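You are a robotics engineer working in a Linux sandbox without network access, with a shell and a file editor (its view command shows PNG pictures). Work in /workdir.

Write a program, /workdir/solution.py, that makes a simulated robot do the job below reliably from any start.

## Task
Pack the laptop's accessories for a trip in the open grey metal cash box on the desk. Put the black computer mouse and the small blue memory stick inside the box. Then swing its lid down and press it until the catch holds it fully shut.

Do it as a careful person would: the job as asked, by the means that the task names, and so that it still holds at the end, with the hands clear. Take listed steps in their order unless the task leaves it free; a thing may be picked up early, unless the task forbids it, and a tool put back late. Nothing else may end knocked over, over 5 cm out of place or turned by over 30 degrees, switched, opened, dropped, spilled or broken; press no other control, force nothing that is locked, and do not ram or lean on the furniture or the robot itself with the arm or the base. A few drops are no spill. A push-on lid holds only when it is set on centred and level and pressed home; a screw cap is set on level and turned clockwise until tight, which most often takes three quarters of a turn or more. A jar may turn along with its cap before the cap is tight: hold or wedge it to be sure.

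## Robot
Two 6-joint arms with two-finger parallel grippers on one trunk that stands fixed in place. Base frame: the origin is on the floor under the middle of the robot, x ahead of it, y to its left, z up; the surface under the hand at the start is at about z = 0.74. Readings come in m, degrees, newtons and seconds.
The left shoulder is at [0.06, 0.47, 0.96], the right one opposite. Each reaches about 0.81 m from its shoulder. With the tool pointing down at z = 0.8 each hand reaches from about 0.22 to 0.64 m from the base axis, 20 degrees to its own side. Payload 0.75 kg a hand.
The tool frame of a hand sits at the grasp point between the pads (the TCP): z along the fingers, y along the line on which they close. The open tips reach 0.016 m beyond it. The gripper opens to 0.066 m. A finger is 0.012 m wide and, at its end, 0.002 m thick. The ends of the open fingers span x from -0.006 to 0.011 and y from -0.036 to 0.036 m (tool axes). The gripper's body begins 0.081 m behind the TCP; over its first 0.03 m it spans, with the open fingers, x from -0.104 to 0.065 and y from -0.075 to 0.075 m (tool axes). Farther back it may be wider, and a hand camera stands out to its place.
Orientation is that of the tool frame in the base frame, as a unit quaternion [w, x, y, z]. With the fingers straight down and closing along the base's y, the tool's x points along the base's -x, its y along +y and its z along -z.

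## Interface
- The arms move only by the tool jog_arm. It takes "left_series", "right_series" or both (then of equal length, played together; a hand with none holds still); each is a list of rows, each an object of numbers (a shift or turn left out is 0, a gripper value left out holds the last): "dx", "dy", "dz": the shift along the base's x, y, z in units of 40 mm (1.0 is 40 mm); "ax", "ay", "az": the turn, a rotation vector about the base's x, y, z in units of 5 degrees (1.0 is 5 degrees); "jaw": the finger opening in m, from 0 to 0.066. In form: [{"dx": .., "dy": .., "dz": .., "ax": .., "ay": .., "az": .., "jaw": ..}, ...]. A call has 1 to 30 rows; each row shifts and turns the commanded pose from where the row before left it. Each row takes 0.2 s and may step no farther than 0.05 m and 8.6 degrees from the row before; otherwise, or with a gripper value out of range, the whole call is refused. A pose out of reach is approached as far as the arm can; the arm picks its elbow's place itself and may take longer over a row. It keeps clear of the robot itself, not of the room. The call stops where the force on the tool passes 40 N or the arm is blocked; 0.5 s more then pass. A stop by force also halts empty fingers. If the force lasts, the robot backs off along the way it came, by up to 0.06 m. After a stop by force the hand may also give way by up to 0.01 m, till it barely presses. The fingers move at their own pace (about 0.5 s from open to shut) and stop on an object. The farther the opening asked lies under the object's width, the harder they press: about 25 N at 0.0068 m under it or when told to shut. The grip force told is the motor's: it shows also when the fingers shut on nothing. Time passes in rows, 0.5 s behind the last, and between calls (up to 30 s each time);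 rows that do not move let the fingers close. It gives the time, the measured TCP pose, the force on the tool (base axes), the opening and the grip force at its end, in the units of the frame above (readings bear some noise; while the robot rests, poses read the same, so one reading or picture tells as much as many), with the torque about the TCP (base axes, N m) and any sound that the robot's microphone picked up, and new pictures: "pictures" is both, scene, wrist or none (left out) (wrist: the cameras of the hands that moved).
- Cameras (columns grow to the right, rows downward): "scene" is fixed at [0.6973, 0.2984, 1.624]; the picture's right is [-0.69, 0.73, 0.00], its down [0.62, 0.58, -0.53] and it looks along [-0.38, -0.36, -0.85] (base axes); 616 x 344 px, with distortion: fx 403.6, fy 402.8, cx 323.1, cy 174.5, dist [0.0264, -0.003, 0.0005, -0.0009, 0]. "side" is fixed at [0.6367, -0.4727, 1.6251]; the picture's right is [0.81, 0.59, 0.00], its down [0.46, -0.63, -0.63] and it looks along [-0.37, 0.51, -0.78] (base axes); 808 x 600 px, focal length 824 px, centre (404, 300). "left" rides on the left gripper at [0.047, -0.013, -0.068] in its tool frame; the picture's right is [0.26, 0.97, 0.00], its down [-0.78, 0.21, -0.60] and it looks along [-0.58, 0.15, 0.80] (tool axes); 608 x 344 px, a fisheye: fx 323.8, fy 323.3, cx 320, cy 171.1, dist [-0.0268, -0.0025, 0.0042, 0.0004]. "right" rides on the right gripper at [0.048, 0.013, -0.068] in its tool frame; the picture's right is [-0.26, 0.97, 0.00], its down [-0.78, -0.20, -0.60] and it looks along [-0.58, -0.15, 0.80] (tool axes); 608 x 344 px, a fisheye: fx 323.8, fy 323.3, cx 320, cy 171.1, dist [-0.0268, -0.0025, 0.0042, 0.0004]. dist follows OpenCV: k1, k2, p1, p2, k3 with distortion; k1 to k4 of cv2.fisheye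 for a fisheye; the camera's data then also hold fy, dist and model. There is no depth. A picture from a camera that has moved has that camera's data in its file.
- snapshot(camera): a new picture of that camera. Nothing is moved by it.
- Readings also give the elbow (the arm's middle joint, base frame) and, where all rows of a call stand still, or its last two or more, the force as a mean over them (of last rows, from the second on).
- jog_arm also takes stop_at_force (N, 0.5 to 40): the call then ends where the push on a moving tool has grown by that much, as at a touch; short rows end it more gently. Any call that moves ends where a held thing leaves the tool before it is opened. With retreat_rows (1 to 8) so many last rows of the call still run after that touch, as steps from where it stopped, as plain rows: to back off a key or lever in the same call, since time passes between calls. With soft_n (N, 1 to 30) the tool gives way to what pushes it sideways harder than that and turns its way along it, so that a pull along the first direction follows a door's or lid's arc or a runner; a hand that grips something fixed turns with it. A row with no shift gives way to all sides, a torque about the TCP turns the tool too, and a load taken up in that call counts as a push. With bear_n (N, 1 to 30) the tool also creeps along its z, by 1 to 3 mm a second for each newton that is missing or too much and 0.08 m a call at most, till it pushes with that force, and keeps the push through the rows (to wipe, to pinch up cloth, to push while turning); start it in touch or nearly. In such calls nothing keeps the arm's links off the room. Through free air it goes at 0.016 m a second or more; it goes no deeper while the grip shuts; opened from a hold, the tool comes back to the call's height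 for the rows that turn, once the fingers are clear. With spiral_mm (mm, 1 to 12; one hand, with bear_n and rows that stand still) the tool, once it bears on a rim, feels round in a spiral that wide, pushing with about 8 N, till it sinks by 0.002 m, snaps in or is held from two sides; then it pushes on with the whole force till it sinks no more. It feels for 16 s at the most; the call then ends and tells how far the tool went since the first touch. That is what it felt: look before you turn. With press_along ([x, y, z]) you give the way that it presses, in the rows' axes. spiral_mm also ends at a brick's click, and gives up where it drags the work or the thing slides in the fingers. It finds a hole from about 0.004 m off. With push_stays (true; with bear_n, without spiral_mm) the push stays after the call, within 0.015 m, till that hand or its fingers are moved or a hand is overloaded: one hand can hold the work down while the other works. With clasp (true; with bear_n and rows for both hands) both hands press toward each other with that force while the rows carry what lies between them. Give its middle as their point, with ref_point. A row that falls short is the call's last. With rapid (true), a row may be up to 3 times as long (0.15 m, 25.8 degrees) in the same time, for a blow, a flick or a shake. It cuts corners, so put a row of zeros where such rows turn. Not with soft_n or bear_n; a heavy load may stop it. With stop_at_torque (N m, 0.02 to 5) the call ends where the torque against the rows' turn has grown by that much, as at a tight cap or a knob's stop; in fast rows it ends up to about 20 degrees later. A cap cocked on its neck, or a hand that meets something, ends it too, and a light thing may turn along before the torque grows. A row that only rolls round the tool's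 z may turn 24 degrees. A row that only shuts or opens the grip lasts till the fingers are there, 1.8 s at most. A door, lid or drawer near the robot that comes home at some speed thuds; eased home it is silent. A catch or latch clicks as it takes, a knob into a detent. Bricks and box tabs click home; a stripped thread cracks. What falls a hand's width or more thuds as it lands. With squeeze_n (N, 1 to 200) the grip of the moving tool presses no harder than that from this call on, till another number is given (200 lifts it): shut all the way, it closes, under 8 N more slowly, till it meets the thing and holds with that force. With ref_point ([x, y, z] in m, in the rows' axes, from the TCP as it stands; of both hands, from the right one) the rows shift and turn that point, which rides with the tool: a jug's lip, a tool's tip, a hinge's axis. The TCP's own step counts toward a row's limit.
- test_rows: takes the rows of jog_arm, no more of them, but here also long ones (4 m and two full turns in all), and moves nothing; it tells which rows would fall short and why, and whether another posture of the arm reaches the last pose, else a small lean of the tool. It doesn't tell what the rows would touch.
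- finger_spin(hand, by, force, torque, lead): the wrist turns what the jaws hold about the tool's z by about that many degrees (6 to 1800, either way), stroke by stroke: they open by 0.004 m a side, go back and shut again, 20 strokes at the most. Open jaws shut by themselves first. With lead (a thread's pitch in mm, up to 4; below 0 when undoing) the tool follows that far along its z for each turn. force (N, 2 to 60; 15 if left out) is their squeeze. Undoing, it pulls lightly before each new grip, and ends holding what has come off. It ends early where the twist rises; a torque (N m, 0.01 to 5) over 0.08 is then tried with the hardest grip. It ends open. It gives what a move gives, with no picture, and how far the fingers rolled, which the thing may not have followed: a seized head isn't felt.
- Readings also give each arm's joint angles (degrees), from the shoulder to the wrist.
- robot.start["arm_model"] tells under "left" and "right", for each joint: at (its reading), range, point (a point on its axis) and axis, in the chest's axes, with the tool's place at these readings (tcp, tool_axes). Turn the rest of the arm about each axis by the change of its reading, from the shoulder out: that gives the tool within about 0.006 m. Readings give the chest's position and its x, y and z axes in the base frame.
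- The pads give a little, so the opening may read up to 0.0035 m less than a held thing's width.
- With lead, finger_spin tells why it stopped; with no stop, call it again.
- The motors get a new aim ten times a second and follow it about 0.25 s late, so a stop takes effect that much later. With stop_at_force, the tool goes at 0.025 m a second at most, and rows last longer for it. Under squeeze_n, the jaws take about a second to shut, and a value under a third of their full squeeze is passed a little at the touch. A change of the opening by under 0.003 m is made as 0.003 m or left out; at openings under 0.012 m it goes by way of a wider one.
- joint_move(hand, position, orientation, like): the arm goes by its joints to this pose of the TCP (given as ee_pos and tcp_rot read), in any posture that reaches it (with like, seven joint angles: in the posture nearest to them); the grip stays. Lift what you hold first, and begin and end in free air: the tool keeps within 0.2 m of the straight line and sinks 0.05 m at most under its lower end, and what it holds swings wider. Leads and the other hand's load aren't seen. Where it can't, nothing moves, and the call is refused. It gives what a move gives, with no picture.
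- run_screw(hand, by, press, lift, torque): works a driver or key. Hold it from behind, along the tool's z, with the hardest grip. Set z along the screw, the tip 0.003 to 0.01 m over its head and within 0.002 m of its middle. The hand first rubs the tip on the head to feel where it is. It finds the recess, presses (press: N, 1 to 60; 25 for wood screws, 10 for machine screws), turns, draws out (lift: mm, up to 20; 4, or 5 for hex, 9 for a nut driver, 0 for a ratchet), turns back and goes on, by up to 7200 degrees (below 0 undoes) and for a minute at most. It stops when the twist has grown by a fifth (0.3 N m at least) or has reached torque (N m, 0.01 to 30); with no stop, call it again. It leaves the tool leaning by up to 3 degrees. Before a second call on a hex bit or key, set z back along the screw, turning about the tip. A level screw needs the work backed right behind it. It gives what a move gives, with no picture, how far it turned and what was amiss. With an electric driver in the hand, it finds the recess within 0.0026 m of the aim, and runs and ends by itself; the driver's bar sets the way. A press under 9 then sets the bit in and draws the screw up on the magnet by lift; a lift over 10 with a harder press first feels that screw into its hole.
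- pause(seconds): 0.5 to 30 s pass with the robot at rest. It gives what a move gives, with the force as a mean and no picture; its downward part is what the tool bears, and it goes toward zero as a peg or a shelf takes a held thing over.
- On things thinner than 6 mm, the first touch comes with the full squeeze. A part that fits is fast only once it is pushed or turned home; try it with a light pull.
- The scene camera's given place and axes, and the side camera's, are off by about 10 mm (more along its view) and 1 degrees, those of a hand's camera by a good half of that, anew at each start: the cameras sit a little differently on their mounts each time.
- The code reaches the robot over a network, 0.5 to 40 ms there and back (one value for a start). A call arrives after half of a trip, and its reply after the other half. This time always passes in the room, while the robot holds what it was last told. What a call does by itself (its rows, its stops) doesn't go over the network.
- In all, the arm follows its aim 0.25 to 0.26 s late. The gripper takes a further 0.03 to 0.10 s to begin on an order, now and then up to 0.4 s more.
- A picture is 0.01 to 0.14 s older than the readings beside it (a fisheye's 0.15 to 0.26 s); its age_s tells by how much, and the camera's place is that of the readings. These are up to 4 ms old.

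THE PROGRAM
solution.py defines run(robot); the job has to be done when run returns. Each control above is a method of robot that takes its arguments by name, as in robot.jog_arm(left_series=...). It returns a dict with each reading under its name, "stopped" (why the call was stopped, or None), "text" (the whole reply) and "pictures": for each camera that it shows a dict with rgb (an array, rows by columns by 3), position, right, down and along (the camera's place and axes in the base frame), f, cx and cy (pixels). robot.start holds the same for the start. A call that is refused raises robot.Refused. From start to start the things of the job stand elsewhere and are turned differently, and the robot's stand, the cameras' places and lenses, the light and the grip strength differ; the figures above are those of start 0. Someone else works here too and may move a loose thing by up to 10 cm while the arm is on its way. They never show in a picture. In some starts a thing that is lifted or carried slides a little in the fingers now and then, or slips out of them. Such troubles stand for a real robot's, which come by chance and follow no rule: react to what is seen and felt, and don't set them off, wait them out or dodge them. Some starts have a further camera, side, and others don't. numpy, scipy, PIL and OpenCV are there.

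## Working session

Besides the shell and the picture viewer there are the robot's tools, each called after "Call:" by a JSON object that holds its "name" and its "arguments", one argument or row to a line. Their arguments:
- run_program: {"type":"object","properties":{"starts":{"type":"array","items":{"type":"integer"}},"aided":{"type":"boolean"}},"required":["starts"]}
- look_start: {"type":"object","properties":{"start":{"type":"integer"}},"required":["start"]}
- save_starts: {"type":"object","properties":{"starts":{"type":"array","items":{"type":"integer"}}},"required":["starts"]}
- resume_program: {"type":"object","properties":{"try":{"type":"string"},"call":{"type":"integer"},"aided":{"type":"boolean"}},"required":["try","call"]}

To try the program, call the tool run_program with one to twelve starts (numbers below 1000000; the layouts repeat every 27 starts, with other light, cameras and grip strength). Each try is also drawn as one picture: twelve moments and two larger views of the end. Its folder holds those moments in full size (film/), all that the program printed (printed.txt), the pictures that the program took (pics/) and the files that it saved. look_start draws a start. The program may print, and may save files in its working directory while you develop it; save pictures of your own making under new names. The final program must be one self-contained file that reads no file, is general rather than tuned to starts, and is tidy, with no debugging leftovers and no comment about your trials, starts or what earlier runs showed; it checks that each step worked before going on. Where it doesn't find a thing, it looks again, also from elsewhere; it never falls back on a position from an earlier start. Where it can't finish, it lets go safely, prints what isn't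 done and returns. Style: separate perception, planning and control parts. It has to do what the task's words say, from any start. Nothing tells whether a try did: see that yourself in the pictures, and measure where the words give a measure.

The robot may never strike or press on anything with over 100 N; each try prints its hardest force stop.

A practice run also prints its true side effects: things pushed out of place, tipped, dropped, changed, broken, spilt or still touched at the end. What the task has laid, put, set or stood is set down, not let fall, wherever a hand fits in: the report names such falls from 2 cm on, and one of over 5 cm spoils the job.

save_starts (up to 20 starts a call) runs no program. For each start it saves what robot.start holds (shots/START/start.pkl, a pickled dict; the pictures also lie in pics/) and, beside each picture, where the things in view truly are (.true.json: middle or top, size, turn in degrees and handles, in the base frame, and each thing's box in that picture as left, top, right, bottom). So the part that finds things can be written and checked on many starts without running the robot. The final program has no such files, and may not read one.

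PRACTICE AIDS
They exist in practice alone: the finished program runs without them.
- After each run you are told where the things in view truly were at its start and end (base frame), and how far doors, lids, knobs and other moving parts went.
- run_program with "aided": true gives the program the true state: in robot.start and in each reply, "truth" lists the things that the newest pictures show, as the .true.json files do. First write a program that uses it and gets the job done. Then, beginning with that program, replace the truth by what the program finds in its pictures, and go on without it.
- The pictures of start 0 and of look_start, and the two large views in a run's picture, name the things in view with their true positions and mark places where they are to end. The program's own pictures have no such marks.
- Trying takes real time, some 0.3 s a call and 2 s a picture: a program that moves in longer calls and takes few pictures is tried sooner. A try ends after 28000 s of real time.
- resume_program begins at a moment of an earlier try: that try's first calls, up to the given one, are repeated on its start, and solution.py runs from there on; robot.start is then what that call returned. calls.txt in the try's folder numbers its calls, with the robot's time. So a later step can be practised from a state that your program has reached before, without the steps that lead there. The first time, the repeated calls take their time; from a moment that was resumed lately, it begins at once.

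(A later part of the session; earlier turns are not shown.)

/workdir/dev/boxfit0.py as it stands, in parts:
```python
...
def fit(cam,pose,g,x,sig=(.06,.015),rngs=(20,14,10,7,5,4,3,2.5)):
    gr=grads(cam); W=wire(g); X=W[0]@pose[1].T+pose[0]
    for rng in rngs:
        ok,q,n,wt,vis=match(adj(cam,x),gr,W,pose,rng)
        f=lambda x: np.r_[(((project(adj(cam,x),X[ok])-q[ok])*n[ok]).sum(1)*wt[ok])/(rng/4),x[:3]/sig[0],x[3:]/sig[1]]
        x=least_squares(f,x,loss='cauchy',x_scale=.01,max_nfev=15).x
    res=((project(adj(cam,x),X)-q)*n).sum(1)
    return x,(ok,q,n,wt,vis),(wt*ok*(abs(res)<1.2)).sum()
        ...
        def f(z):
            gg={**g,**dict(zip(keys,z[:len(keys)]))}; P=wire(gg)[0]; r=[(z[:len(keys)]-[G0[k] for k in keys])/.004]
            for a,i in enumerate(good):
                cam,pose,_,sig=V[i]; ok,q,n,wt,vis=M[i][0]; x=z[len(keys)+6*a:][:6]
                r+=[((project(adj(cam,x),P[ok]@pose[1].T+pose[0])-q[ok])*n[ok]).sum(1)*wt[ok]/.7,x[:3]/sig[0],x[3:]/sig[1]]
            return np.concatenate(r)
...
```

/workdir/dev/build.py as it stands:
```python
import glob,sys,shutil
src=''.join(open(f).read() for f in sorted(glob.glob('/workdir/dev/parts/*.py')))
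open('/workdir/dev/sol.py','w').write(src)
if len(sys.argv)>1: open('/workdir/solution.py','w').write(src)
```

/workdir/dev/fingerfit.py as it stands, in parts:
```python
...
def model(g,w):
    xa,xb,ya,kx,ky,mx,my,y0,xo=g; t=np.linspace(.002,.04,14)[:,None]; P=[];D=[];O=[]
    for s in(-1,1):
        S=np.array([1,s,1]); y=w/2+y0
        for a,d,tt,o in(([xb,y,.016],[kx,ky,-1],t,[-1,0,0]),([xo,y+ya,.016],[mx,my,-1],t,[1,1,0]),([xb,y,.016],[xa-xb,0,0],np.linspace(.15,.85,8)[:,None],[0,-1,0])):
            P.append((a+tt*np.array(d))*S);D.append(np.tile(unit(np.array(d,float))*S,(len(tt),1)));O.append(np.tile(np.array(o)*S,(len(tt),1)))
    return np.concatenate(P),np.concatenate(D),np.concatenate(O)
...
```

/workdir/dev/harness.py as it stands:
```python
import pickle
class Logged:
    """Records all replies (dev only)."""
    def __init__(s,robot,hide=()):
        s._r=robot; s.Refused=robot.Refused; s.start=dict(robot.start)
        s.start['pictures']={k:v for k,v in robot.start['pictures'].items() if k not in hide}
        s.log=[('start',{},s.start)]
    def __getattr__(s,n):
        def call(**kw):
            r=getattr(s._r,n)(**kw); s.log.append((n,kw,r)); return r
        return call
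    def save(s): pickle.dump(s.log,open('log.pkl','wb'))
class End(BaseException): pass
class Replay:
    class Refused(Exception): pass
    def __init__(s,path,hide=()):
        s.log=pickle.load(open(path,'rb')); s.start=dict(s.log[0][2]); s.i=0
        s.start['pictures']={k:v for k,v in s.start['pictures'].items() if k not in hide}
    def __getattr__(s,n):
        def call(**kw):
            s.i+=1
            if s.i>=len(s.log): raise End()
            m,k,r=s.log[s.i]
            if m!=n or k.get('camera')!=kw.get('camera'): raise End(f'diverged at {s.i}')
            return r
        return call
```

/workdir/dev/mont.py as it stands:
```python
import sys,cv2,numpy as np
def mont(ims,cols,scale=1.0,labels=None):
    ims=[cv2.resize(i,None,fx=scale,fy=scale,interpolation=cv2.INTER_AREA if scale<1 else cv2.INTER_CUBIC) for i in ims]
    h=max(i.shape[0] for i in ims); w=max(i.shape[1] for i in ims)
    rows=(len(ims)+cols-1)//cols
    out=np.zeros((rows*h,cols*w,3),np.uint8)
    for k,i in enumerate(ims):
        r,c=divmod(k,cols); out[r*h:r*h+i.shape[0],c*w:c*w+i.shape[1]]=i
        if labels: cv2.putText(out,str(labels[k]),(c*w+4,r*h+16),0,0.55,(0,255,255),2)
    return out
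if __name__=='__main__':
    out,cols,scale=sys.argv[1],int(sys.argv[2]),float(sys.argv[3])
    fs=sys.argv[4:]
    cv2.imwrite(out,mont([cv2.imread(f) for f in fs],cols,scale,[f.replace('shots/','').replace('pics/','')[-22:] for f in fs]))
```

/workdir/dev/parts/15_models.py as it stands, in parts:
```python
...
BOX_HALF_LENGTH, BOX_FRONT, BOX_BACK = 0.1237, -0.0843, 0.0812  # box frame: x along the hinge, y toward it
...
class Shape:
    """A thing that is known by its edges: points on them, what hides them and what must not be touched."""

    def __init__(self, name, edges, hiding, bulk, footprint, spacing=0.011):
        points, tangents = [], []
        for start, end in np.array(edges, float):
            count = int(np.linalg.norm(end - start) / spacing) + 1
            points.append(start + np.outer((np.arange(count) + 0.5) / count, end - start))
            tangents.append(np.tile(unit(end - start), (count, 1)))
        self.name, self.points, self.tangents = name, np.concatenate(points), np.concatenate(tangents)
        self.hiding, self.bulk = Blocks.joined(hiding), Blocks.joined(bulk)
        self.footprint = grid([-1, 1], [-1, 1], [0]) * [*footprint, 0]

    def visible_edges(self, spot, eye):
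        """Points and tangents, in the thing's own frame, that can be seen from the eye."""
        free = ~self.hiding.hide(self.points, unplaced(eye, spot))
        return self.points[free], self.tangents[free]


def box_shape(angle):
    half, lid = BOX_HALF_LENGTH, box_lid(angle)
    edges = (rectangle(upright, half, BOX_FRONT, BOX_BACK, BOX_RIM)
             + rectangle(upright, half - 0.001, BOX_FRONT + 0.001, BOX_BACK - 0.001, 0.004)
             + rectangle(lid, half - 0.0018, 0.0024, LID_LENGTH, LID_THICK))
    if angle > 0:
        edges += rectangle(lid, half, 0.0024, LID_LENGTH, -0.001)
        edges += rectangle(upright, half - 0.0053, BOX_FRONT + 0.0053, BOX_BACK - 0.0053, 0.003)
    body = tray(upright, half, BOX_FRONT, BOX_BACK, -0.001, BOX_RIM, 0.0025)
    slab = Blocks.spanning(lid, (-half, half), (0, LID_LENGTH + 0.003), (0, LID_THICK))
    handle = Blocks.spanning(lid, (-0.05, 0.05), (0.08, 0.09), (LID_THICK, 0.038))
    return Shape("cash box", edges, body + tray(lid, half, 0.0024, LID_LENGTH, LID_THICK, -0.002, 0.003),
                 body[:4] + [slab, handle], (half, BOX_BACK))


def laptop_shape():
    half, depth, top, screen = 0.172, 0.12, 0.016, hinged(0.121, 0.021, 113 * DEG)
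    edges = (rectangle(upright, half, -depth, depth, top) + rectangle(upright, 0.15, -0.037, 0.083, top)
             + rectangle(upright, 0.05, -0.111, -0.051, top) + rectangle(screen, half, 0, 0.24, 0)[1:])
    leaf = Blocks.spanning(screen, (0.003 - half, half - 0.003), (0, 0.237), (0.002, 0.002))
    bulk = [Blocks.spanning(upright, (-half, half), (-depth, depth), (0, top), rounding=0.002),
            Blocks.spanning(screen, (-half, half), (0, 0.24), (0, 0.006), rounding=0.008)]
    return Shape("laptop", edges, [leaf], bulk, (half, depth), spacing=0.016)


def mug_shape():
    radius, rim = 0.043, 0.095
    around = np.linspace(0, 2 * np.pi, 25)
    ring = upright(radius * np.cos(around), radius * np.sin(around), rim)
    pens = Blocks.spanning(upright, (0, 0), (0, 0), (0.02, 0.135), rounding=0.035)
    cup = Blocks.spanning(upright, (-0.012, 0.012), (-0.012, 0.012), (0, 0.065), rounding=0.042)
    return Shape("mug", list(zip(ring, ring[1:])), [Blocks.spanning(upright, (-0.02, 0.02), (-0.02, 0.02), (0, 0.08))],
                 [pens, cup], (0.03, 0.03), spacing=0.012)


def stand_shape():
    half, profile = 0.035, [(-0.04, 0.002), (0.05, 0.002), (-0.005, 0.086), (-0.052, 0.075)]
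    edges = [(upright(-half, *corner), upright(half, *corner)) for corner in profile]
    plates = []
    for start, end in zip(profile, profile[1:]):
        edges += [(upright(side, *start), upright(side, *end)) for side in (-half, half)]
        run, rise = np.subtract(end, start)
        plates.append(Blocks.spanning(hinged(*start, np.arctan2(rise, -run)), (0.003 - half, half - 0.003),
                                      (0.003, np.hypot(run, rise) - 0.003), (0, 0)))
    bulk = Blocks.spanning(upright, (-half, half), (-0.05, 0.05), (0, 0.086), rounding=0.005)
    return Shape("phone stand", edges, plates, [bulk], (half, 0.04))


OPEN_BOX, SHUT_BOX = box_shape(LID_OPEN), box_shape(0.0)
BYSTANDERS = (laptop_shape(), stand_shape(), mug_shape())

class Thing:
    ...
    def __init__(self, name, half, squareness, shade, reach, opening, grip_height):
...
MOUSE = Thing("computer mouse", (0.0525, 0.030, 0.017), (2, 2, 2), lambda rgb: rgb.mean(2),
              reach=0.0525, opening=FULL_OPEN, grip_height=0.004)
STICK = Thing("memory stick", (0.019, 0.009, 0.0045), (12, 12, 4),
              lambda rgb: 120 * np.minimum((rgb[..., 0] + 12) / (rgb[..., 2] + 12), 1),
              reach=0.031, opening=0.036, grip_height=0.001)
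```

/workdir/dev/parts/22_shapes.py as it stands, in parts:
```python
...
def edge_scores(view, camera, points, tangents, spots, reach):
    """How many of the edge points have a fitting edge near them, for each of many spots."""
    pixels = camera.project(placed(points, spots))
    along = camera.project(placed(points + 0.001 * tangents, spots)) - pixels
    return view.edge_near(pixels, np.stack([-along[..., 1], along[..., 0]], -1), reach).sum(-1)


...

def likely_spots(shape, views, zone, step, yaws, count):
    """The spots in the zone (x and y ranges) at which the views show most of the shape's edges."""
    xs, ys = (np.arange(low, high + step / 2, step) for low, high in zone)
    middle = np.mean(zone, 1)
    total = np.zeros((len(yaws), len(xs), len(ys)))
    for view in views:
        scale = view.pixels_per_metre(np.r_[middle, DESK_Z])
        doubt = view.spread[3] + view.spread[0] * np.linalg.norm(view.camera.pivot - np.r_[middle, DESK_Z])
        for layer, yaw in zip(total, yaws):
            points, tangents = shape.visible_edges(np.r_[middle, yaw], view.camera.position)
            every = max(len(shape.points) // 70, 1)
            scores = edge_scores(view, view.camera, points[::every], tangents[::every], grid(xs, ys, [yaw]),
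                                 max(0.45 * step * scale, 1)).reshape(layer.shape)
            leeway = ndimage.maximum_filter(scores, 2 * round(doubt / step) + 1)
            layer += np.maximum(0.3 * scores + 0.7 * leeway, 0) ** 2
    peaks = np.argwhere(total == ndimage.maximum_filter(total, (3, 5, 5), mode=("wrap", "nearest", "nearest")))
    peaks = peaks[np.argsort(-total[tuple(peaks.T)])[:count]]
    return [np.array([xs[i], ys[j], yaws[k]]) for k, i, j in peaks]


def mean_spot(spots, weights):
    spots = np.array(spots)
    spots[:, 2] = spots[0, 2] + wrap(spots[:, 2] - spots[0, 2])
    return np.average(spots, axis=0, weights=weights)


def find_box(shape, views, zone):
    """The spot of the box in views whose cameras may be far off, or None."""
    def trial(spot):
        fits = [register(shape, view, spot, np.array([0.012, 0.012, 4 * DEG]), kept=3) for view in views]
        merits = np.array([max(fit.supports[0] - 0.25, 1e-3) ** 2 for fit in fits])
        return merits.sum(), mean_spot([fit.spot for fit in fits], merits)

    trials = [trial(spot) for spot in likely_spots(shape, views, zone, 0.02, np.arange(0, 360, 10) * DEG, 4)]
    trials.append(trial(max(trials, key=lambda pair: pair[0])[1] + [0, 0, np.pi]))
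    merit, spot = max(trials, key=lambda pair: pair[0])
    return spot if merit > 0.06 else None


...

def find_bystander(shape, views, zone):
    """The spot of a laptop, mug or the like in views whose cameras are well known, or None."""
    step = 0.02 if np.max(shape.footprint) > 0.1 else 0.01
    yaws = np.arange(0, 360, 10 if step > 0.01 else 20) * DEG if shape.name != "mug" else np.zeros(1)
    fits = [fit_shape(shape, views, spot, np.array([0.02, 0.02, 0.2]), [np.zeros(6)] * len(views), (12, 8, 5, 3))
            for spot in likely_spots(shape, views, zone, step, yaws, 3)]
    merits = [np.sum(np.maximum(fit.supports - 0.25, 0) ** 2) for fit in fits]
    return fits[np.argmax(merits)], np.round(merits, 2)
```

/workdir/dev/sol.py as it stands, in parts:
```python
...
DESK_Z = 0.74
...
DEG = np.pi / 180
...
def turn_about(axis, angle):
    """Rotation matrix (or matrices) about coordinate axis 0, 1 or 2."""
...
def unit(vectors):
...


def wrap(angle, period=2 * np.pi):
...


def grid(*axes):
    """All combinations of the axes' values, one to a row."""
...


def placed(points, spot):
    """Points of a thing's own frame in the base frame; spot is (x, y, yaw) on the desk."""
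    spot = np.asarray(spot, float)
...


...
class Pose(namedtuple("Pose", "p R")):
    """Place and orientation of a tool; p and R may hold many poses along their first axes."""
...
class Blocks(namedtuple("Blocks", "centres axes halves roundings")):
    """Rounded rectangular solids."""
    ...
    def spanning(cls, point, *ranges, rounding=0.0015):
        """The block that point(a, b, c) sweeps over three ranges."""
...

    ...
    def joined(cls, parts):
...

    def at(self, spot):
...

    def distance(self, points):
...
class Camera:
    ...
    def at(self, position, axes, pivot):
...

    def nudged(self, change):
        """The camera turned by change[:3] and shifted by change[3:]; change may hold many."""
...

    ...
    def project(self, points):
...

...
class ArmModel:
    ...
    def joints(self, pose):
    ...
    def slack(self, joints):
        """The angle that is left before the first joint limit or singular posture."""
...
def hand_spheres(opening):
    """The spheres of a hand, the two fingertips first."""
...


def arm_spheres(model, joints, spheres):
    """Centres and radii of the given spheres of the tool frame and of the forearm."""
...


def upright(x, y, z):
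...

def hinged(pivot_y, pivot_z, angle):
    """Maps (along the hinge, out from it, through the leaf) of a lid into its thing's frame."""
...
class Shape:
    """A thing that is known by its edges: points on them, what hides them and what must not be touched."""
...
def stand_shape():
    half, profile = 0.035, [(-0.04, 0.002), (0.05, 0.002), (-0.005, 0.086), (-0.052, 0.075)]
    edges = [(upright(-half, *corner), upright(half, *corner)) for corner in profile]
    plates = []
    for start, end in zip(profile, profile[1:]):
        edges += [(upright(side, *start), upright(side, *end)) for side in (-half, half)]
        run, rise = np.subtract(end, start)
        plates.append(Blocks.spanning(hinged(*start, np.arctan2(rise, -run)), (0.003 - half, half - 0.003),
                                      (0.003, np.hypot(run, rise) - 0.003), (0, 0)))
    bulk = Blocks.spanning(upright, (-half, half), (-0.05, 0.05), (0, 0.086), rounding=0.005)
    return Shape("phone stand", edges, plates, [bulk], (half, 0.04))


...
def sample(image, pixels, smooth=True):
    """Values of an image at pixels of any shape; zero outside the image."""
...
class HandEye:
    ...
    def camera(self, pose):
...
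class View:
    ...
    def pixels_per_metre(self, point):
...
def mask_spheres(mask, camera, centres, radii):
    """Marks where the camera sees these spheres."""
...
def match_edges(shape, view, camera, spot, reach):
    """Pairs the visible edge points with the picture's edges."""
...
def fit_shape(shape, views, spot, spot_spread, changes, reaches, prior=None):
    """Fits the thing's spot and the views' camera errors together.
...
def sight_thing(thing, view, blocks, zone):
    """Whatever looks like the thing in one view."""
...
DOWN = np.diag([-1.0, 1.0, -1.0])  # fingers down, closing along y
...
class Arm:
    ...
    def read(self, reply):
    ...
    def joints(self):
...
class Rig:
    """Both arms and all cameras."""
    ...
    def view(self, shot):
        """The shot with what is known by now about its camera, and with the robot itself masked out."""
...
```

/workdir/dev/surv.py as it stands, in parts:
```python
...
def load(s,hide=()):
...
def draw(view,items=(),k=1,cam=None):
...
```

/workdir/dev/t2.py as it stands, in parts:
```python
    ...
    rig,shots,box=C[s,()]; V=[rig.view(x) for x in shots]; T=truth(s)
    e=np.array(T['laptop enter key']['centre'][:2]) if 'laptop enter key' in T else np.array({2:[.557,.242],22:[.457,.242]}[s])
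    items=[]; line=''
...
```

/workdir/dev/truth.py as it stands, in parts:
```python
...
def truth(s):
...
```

View /tmp/a.png

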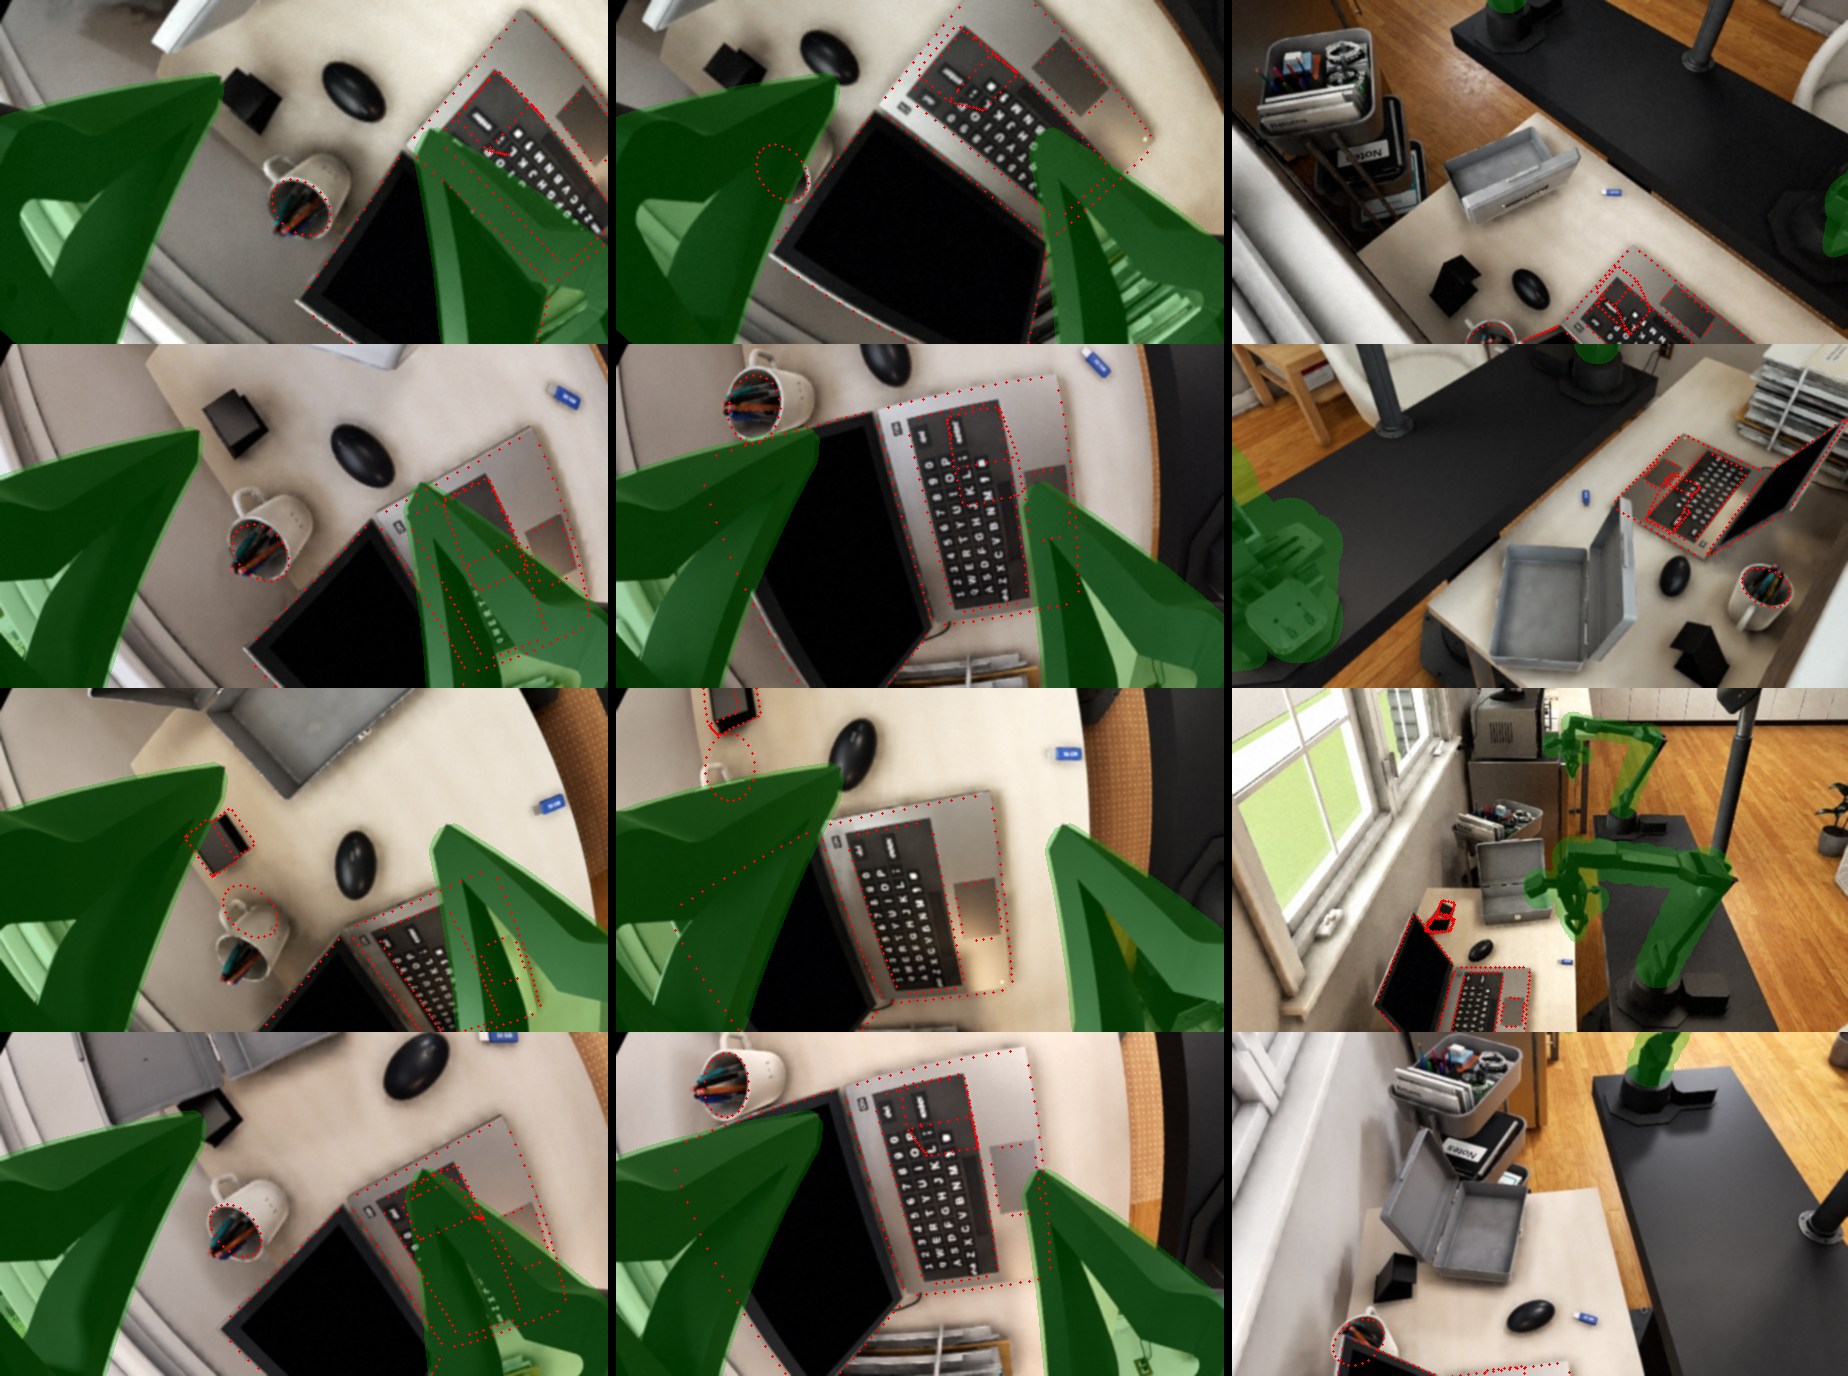

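```bash
cd /workdir/dev; cat > t3.py <<'E'
from surv import *
from scipy.optimize import least_squares
C=pickle.load(open('cal.pkl','rb'))
def shape(q):
    half=q[0]; profile=[(q[1],q[2]),(q[3],q[4]),(q[5],q[6]),(q[7],q[8])]
    edges = [(upright(-half, *c), upright(half, *c)) for c in profile]; plates=[]
    for start, end in zip(profile, profile[1:]):
        edges += [(upright(side, *start), upright(side, *end)) for side in (-half, half)]
        run, rise = np.subtract(end, start)
        plates.append(Blocks.spanning(hinged(*start, np.arctan2(rise, -run)), (0.003 - half, half - 0.003),(0.003, np.hypot(run, rise) - 0.003), (0, 0),rounding=0))
    sh=Shape("phone stand", edges, plates, plates, (half, 0.04))
    E=np.array(edges); t=(np.arange(7)+.5)/7
    sh.points=(E[:,:1]+t[None,:,None]*(E[:,1:]-E[:,:1])).reshape(-1,3); sh.tangents=np.repeat(unit(E[:,1]-E[:,0]),7,0)
    return sh
q=np.array([.033,-.035,.002,.048,.002,-.005,.084,-.05,.075]); D={}
for s in S:
    rig,shots,box=C[s,()]; V=[rig.view(x) for x in shots]; T=truth(s)
    e=np.array(T['laptop enter key']['centre'][:2]) if 'laptop enter key' in T else np.array({2:[.557,.242],22:[.457,.242]}[s])
    D[s]=[V,np.r_[e+[.192,-.267],-np.pi/2]]
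for it in range(6):
    sh=shape(q); M=[]; tot=[]; ims=[]
    for s in S:
        V,spot=D[s]; f=fit_shape(sh,V,spot,np.array([.01,.01,.05]),[np.zeros(6)]*len(V),(8,5,3)); tot.append(np.sum(np.maximum(f.supports-.25,0)**2))
        for v,c,u in zip(V,f.changes,f.supports):
            if u<.3: continue
            cam=v.camera.nudged(c); P,found,n,w=match_edges(sh,v,cam,f.spot,3)
            idx=[np.argmin(np.linalg.norm(sh.points-p,axis=1)) for p in P]; M.append((cam,f.spot,idx,found,n,w))
            if v.source in('side','scene') and len(ims)<10:
                im=draw(v,[(sh,f.spot)],3,cam); p=(cam.project(np.r_[f.spot[:2],.78])*3).astype(int); im=np.pad(im,((150,150),(150,150),(0,0))); ims.append(im[p[1]:p[1]+300,p[0]:p[0]+300])
    def res(x):
        pts=shape(x[:9]).points; out=[]
        for k,(cam,spot,idx,found,n,w) in enumerate(M):
            r=np.sum((cam.project(placed(pts[idx],spot))-found)*n,-1)*w; A=n*w[:,None]
            out.append(r-A@np.linalg.lstsq(A,r,rcond=None)[0])
        return np.r_[np.concatenate(out),(x[[2,4]]-.002)*3000,(x[3]-.048)*3000]
    q=least_squares(res,q,loss='cauchy',f_scale=.5,x_scale=.001,max_nfev=10).x; print(q.round(4),np.round(tot,2))
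cv2.imwrite('/tmp/a.png',mont(ims,5,1))
E
python t3.py
```

```text
[ 0.0326 -0.0377  0.0022  0.048   0.0019 -0.0095  0.086  -0.0507  0.064 ] [0.15 0.37 0.19 0.1  0.28 0.25 0.16 0.18 0.14 0.04]
[ 0.0325 -0.0407  0.0021  0.0481  0.0001 -0.0112  0.0852 -0.0513  0.0565] [0.36 0.62 0.61 0.37 0.56 0.52 0.42 0.34 0.47 0.11]
[ 0.0325 -0.0416  0.002   0.048   0.0007 -0.0117  0.0849 -0.0517  0.0557] [0.58 0.99 1.18 0.53 1.16 0.85 0.38 0.5  0.83 0.44]
[ 0.0326 -0.0419  0.002   0.048   0.0009 -0.0119  0.0848 -0.0518  0.0554] [0.59 1.01 1.16 0.57 1.16 0.9  0.34 0.48 0.9  0.42]
[ 0.0326 -0.0416  0.002   0.048   0.0019 -0.012   0.0853 -0.0518  0.0559] [0.61 1.   1.24 0.56 1.15 0.93 0.38 0.5  0.87 0.44]
[ 0.0326 -0.0418  0.002   0.048   0.002  -0.0121  0.0851 -0.0519  0.0557] [0.62 1.04 1.24 0.55 1.19 0.92 0.35 0.5  0.85 0.44]
```

View /tmp/a.png

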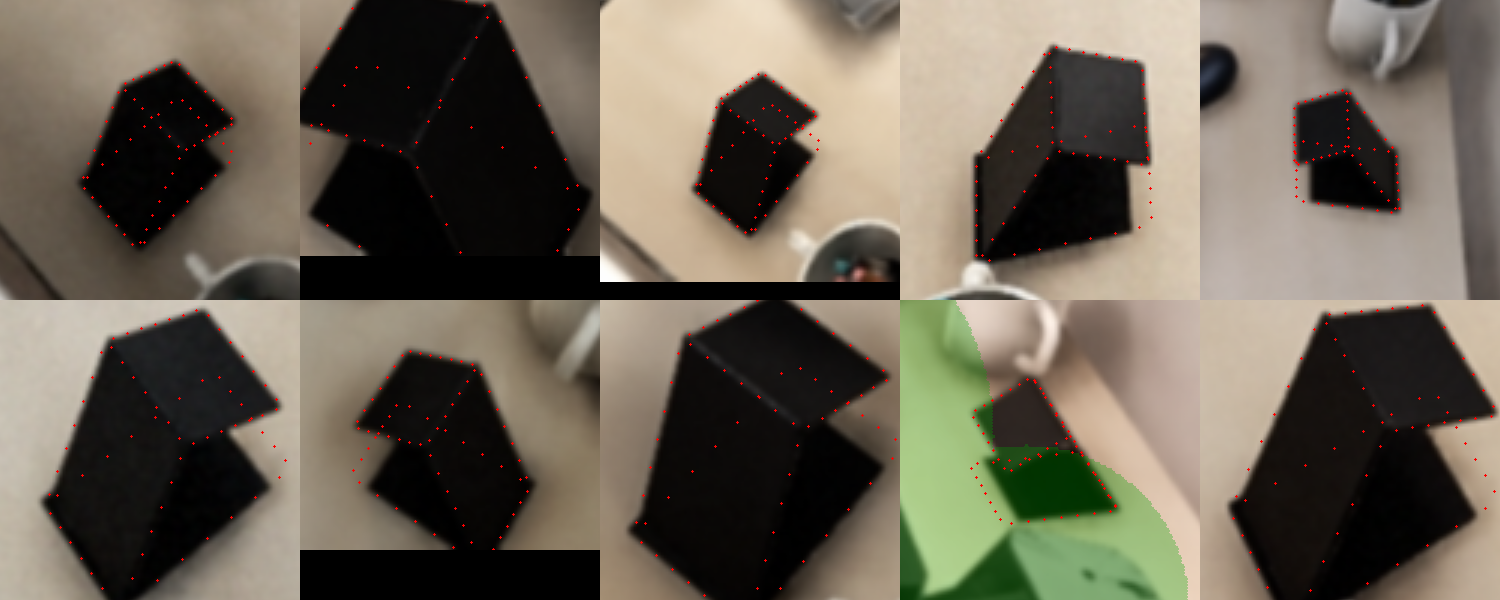

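```bash
cd /workdir/dev; python - <<'E'
p='/workdir/dev/parts/15_models.py'; s=open(p).read()
s=s.replace("half, profile = 0.035, [(-0.04, 0.002), (0.05, 0.002), (-0.005, 0.086), (-0.052, 0.075)]","half, profile = 0.033, [(-0.029, 0.002), (0.048, 0.002), (-0.012, 0.085), (-0.052, 0.056)]")
s=s.replace('''def __init__(self, name, edges, hiding, bulk, footprint, spacing=0.011):''','''def __init__(self, name, edges, hiding, bulk, footprint, search, spacing=0.011):''')
s=s.replace('''        self.footprint = grid([-1, 1], [-1, 1], [0]) * [*footprint, 0]
''','''        self.footprint = grid([-1, 1], [-1, 1], [0]) * [*footprint, 0]
        self.step, self.yaws = search[0], np.arange(0, 360, search[1]) * DEG
''')
s=s.replace('''what hides them and what must not be touched."""''','''what hides them and what must not be touched.

    search gives the steps, in place and in degrees of yaw, at which it is looked for.
    """''')
s=s.replace("(half, BOX_BACK))","(half, BOX_BACK), (0.02, 10))").replace("(half, depth), spacing=0.016)","(half, depth), (0.03, 10), spacing=0.016)").replace("(0.03, 0.03), spacing=0.012)","(0.03, 0.03), (0.01, 360), spacing=0.012)").replace("[bulk], (half, 0.04))","[bulk], (half, 0.03), (0.015, 24))")
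s=s.replace("BYSTANDERS = (laptop_shape(), stand_shape(), mug_shape())","BYSTANDERS = (laptop_shape(), mug_shape(), stand_shape())")
open(p,'w').write(s)
p='/workdir/dev/parts/22_shapes.py'; s=open(p).read()
a=s.index('def likely_spots'); b=s.index('def mean_spot')
s=s[:a]+'''def likely_spots(shape, views, zone, count, taken=None):
    """The spots in the zone (x and y ranges) at which the views show most of the shape's edges."""
    xs, ys = (np.arange(low, high + shape.step / 2, shape.step) for low, high in zone)
    middle = np.r_[np.mean(zone, 1), DESK_Z]
    every = len(shape.points) // 70 + 1
    total = np.zeros((len(shape.yaws), len(xs), len(ys)))
    for view in views:
        reach = max(0.45 * shape.step * view.pixels_per_metre(middle), 1)
        doubt = view.spread[3] + view.spread[0] * np.linalg.norm(view.camera.pivot - middle)
        for layer, yaw in zip(total, shape.yaws):
            points, tangents = shape.visible_edges(np.r_[middle[:2], yaw], view.camera.position)
            scores = edge_scores(view, view.camera, points[::every], tangents[::every], grid(xs, ys, [yaw]), reach)
            scores = scores.reshape(layer.shape)
            leeway = ndimage.maximum_filter(scores, 2 * round(doubt / shape.step) + 1)
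            layer += np.maximum(0.3 * scores + 0.7 * leeway, 0) ** 2
    if taken is not None:
        total *= taken.distance(grid(xs, ys, [DESK_Z + 0.01])).reshape(total.shape[1:]) > 0.025
    peaks = np.argwhere(total == ndimage.maximum_filter(total, (3, 5, 5), mode=("wrap", "nearest", "nearest")))
    peaks = peaks[np.argsort(-total[tuple(peaks.T)])[:count]]
    return [np.array([xs[i], ys[j], shape.yaws[k]]) for k, i, j in peaks]


'''+s[b:]
s=s.replace("likely_spots(shape, views, zone, 0.02, np.arange(0, 360, 10) * DEG, 4)","likely_spots(shape, views, zone, 4)")
a=s.index('def find_bystander')
s=s[:a]+'''def find_bystander(shape, views, zone, taken):
    """The spot of a laptop, mug or the like in views whose cameras are well known, or None."""
    fits = [fit_shape(shape, views, spot, np.array([0.02, 0.02, 0.2]), [np.zeros(6)] * len(views), (14, 9, 5, 3))
            for spot in likely_spots(shape, views, zone, 3, taken)]
    merits = [np.sum(np.maximum(fit.supports - 0.25, 0) ** 2) for fit in fits]
    return fits[np.argmax(merits)], np.round(merits, 2)
'''
open(p,'w').write(s)
E
python build.py; cat > t2.py <<'E'
from surv import *
C=pickle.load(open('cal.pkl','rb')); ZONE=((.18,.86),(-.4,.55))
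ims=[]; BL={}
for s in S:
    rig,shots,box=C[s,('side',)]; V=[rig.view(x) for x in shots]; T=truth(s)
    e=np.array(T['laptop enter key']['centre'][:2]) if 'laptop enter key' in T else np.array({2:[.557,.242],22:[.457,.242]}[s])
    items=[(OPEN_BOX,box)]; line=''
    for sh in BYSTANDERS:
        t0=time.time(); f,m=find_bystander(sh,V,ZONE,Blocks.joined([a.bulk.at(b) for a,b in items])); items.append((sh,f.spot))
        line+=' | %s %s %d %s %.0fs'%(sh.name[:5],((f.spot[:2]-e)*1000).round(),wrap(f.spot[2])/DEG,m,time.time()-t0)
    print(s,line); BL[s]=[b for a,b in items]
pickle.dump(BL,open('bl.pkl','wb'))
E
python t2.py
cat > t4.py <<'E'
from surv import *
C=pickle.load(open('cal.pkl','rb')); BL=pickle.load(open('bl.pkl','rb')); ZONE=((.17,.75),(-.4,.5))
for s in S:
    rig,shots,box=C[s,()]; V=[rig.view(x) for x in shots]; T=truth(s)
    B=Blocks.joined([a.hiding.at(b) for a,b in zip((OPEN_BOX,)+BYSTANDERS,BL[s])])
    for th in(MOUSE,STICK):
        t=np.r_[T[th.name]['centre'][:2],T[th.name]['yaw']*DEG]; t0=time.time(); line=''
        for v in V:
            for g in sight_thing(th,v,B,ZONE):
                d=np.linalg.norm(g.state[:2]-t[:2])*1000
                line+=' %s%.2f:%d/%d'%(v.source[:2],g.support,d,wrap(g.state[2]-t[2],np.pi)/DEG)+('!' if d>30 else '')
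        print(s,th.name[-5:],line,'%.1fs'%(time.time()-t0))
E
python t4.py
```

```text
0  | lapto [-18. 122.] -90 [0.91 0.   0.  ] 3s | mug [ 230. -106.] 0 [1.79 0.16 0.03] 1s | phone [ 198. -266.] -90 [0.98 0.13 0.  ] 2s
2  | lapto [-23. 119.] -89 [1.06 0.   0.01] 3s | mug [ 225. -104.] 0 [1.93 0.03 0.  ] 1s | phone [ 195. -263.] -90 [2.03 0.12 0.03] 3s
4  | lapto [-19. 117.] -91 [1.55 0.07 0.  ] 3s | mug [ 226. -107.] -9 [1.37 0.01 0.01] 1s | phone [ 192. -271.] -90 [1.92 0.09 0.03] 3s
5  | lapto [-18. 120.] -90 [1.08 0.05 0.03] 3s | mug [ 228. -102.] 1 [2.33 0.06 0.01] 1s | phone [ 197. -269.] -90 [0.79 0.   0.02] 3s
7  | lapto [-33. 120.] -89 [1.27 0.04 0.  ] 3s | mug [225. -95.] 0 [1.95 0.11 0.24] 1s | phone [ 193. -259.] -88 [1.8  0.19 0.05] 3s
9  | lapto [-20. 114.] -90 [1.34 0.   0.04] 3s | mug [ 231. -114.] 0 [0.18 0.94 0.11] 1s | phone [ 198. -277.] -90 [2.15 0.12 0.02] 3s
10  | lapto [-22. 123.] -89 [1.4  0.01 0.01] 3s | mug [ 227. -104.] 1 [1.98 0.07 0.  ] 1s | phone [ 193. -264.] -89 [0.04 0.01 0.62] 2s
14  | lapto [-18. 116.] -90 [1.3  0.05 0.  ] 3s | mug [ 233. -116.] -8 [1.73 0.01 0.  ] 1s | phone [ 203. -276.] -88 [0.95 0.1  0.02] 2s
22  | lapto [ 139. -313.] -87 [0. 0. 0.] 3s | mug [221. -98.] 0 [1.17 0.05 0.09] 1s | phone [  66. -525.] 91 [0.01 0.17 0.05] 3s
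24  | lapto [-22. 127.] -90 [1.12 0.12 0.  ] 3s | mug [ 227. -102.] 0 [2.02 0.05 0.02] 1s | phone [-312.  211.] 91 [0.12 0.08 0.13] 2s
0 mouse  le0.60:2/0 le1.00:5/0 le0.97:4/1 sc1.00:6/0 si0.93:6/1 0.4s
0 stick  le0.96:9/0 le0.85:6/0 ri0.65:13/-5 sc0.71:8/1 si0.75:10/-1 0.8s
2 mouse  le0.96:10/-4 le1.00:7/-1 le1.00:15/0 ri1.00:10/3 ri0.97:8/4 ri1.00:10/2 sc1.00:7/1 si0.73:9/0 0.3s
2 stick  le1.00:11/0 le0.90:16/-2 le0.98:9/0 le0.94:12/0 ri0.79:5/2 ri0.69:4/0 0.8s
4 mouse  le1.00:2/-3 le1.00:7/-4 le0.86:7/0 ri0.94:4/1 ri1.00:2/2 ri1.00:4/0 sc1.00:5/3 sc0.69:251/41! si1.00:4/1 0.4s
4 stick  le0.98:5/0 le0.92:8/0 ri1.00:2/-1 ri1.00:3/0 sc0.86:390/-21! sc1.00:2/0 si0.65:4/-1 0.8s
5 mouse  le0.90:5/2 le0.98:0/0 le0.72:1/0 sc1.00:6/0 si0.98:3/-1 0.4s
5 stick  le0.96:5/0 le0.96:6/0 le0.96:7/1 le0.98:6/0 ri0.72:19/-4 sc0.77:12/-1 si0.56:5/0 0.9s
7 mouse  le0.92:9/5 le1.00:9/2 le1.00:3/2 ri0.70:13/-6 ri0.67:8/-7 ri0.71:13/-1 si0.85:5/-1 0.4s
7 stick  le1.00:2/0 le0.79:9/0 si0.88:3/2 0.8s
9 mouse  le1.00:19/-5 le1.00:7/-2 le1.00:5/-3 ri0.90:15/0 ri0.94:12/0 ri0.88:17/-2 sc1.00:6/2 sc0.60:404/71! si0.77:7/3 0.4s
9 stick  le0.81:0/0 le0.56:529/-26! le0.56:516/-25! le0.81:7/0 le0.77:4/-1 le0.81:6/0 ri0.79:14/-2 ri0.62:1/1 0.9s
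10 mouse  le0.56:332/3! le0.96:5/1 le0.86:4/1 sc0.98:3/0 0.4s
10 stick  le0.98:7/0 le0.75:5/1 le0.57:410/43! ri0.79:5/-1 0.9s
14 mouse  le0.86:2/0 le1.00:5/-1 le1.00:2/0 ri0.86:13/3 ri1.00:9/3 sc1.00:3/0 0.4s
14 stick  le0.98:4/0 le0.56:394/-6! le0.90:6/0 le0.56:4/0 ri0.71:6/-4 ri0.65:4/-1 sc0.62:5/0 0.9s
22 mouse  le0.92:10/0 le1.00:4/-2 le1.00:6/-3 ri0.75:11/3 sc0.96:47/-4! si0.77:9/-3 0.4s
22 stick  le0.94:9/0 le0.98:8/0 le0.75:7/4 sc0.79:43/0! 0.8s
24 mouse  le0.92:4/2 le0.98:5/0 le0.86:3/3 ri0.89:3/1 ri0.94:4/2 sc0.95:2/-2 si0.88:8/4 0.4s
24 stick  le0.94:11/0 le0.68:406/88! le0.67:11/0 ri0.56:14/1 si0.73:16/-1 0.9s
```

```bash
cd /workdir/dev; cat > t5.py <<'E'
from surv import *
C=pickle.load(open('cal.pkl','rb')); BL=pickle.load(open('bl.pkl','rb')); ims=[]
for s,e in((22,[.457,.242]),(24,[.507,.192])):
    rig,shots,box=C[s,('side',)]; V=[rig.view(x) for x in shots]; e=np.array(e)
    it=[(OPEN_BOX,box),(BYSTANDERS[0],np.r_[e+[-.022,.12],-np.pi/2]),(BYSTANDERS[2],np.r_[e+[.195,-.267],-np.pi/2])]
    print(np.round(likely_spots(BYSTANDERS[0],V,((.18,.86),(-.4,.55)),6,OPEN_BOX.bulk.at(box)),2).tolist(),it[1][1])
    print(np.round(likely_spots(BYSTANDERS[2],V,((.18,.86),(-.4,.55)),6,Blocks.joined([a.bulk.at(b) for a,b in it[:2]])),2).tolist(),it[2][1])
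    ims+=[draw(V[i],it) for i in (0,1,2,3,5,7)]
cv2.imwrite('/tmp/a.png',mont(ims,3,.85))
E
python t5.py
```

```text
[[0.57, -0.07, 1.57], [0.6, -0.07, 4.71], [0.51, -0.4, 1.4], [0.51, -0.34, 2.97], [0.42, 0.38, 4.71], [0.33, -0.1, 0.0]] [ 0.435       0.362      -1.57079633]
[[0.65, -0.01, 4.61], [0.66, -0.01, 1.68], [0.48, -0.31, 2.51], [0.53, -0.28, 1.68], [0.48, -0.31, 5.86], [0.48, -0.13, 0.0]] [ 0.652      -0.025      -1.57079633]
[[0.48, 0.32, 4.71], [0.51, 0.32, 1.57], [0.54, 0.05, 0.0], [0.51, 0.23, 3.14], [0.45, -0.22, 1.75], [0.42, 0.23, 3.14]] [ 0.485       0.312      -1.57079633]
[[0.2, 0.28, 1.68], [0.2, 0.34, 1.68], [0.2, 0.4, 1.68], [0.71, -0.07, 4.61], [0.2, 0.2, 1.68], [0.69, 0.11, 1.68]] [ 0.702      -0.075      -1.57079633]
```

View /tmp/a.png

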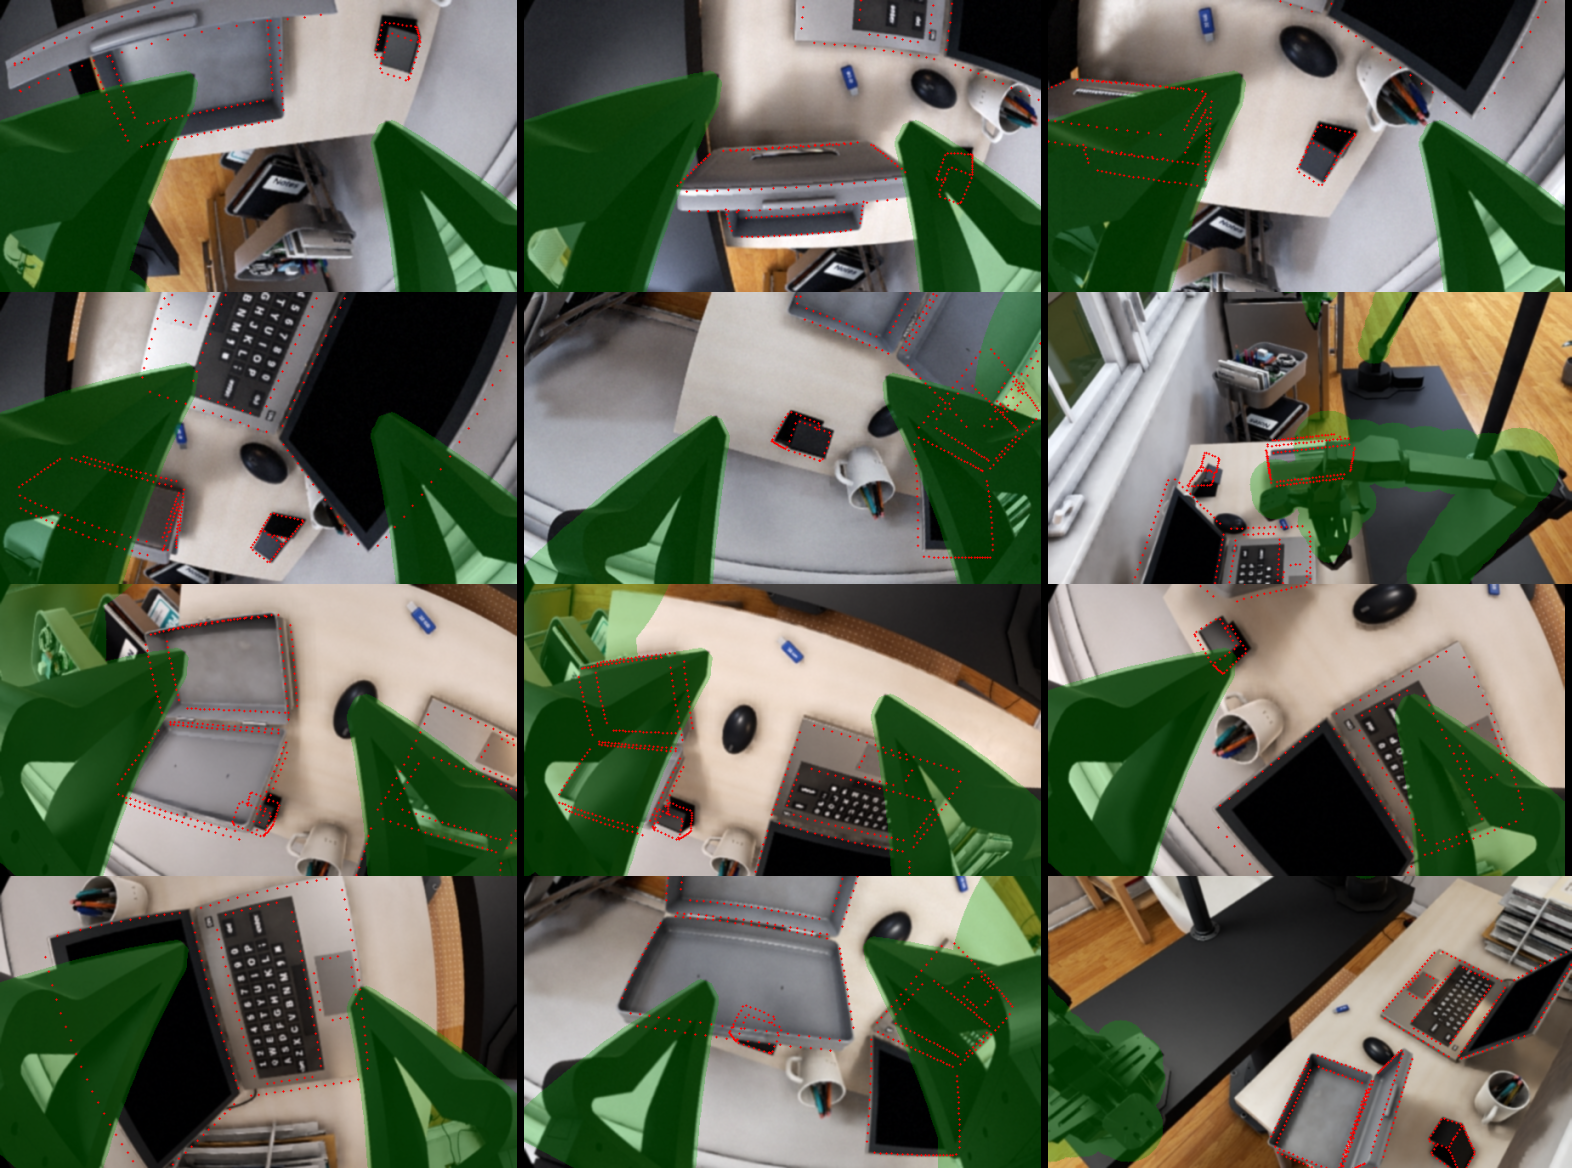

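```bash
cd /workdir/dev; cat > t6.py <<'E'
from surv import *
from truth import start
class R: pass
pts=grid(np.linspace(.25,.6,6),np.linspace(-.25,.25,7),[.78])
az=np.array([-20,0,25,50,80])
for s in range(40):
    r=R(); r.start=start(s); rig=Rig(r); cam=rig.fixed['scene']; line=''; worst=0
    for h,sg in(('left',1),('right',-1)):
        a=rig.arms[h]; o=[]
        for z in az:
            H=turn_about(2,sg*z*DEG); j=a.model.joints(Pose(a.model.shoulder+H@[.22,0,.12],H@DOWN))
            c,rad=arm_spheres(a.model,j,hand_spheres(.066)); c=np.r_[c,np.linspace(c[-1],a.model.shoulder,8)]; rad=np.r_[rad,[.05]*8]
            m=np.zeros(cam.size[::-1],np.uint8); mask_spheres(m,cam,c,rad); o.append(int(100*sample(m,cam.project(pts),False).mean()))
        line+=' %s %s'%(h,o); worst=max(worst,o[1])
    if worst>3: print(s,cam.position.round(2),line)
print((j/DEG).round(),a.model.slack(j)/DEG)
# cart: triangulate by overlaying levels
C=pickle.load(open('cal.pkl','rb')); rig,shots,box=C[0,()]; V=[rig.view(x) for x in shots]; ims=[]
xs,ys=np.arange(.1,.9,.002),np.arange(-.95,-.2,.002)
for z in(.8,.87,.94):
    for v in(V[4],V[7]):
        im=sample(v.rgb,v.camera.project(grid(xs,ys,[z])).reshape(len(xs),len(ys),2))[...,::-1].astype(np.uint8).copy()
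        im[::50]=255; im[:,25::50]=255; ims.append(im)
cv2.imwrite('/tmp/a.png',mont([ims[i] for i in(0,2,4,1,3,5)],3,1))
E
python t6.py
```

```text
4 [ 0.43 -0.82  1.82]  left [0, 0, 0, 0, 0] right [4, 7, 0, 0, 0]
7 [ 0.2  -0.69  1.49]  left [0, 0, 0, 0, 0] right [71, 80, 26, 0, 0]
9 [0.31 1.38 1.87]  left [16, 23, 21, 4, 0] right [0, 0, 0, 0, 0]
18 [0.28 0.83 1.7 ]  left [30, 23, 7, 0, 0] right [0, 0, 0, 0, 0]
22 [0.31 0.9  1.7 ]  left [26, 30, 9, 0, 0] right [0, 0, 0, 0, 0]
26 [0.24 0.61 1.5 ]  left [52, 33, 0, 0, 0] right [0, 0, 0, 0, 0]
[-80. 105.   5.   0.  95.   0.] 31.376609974875066
```

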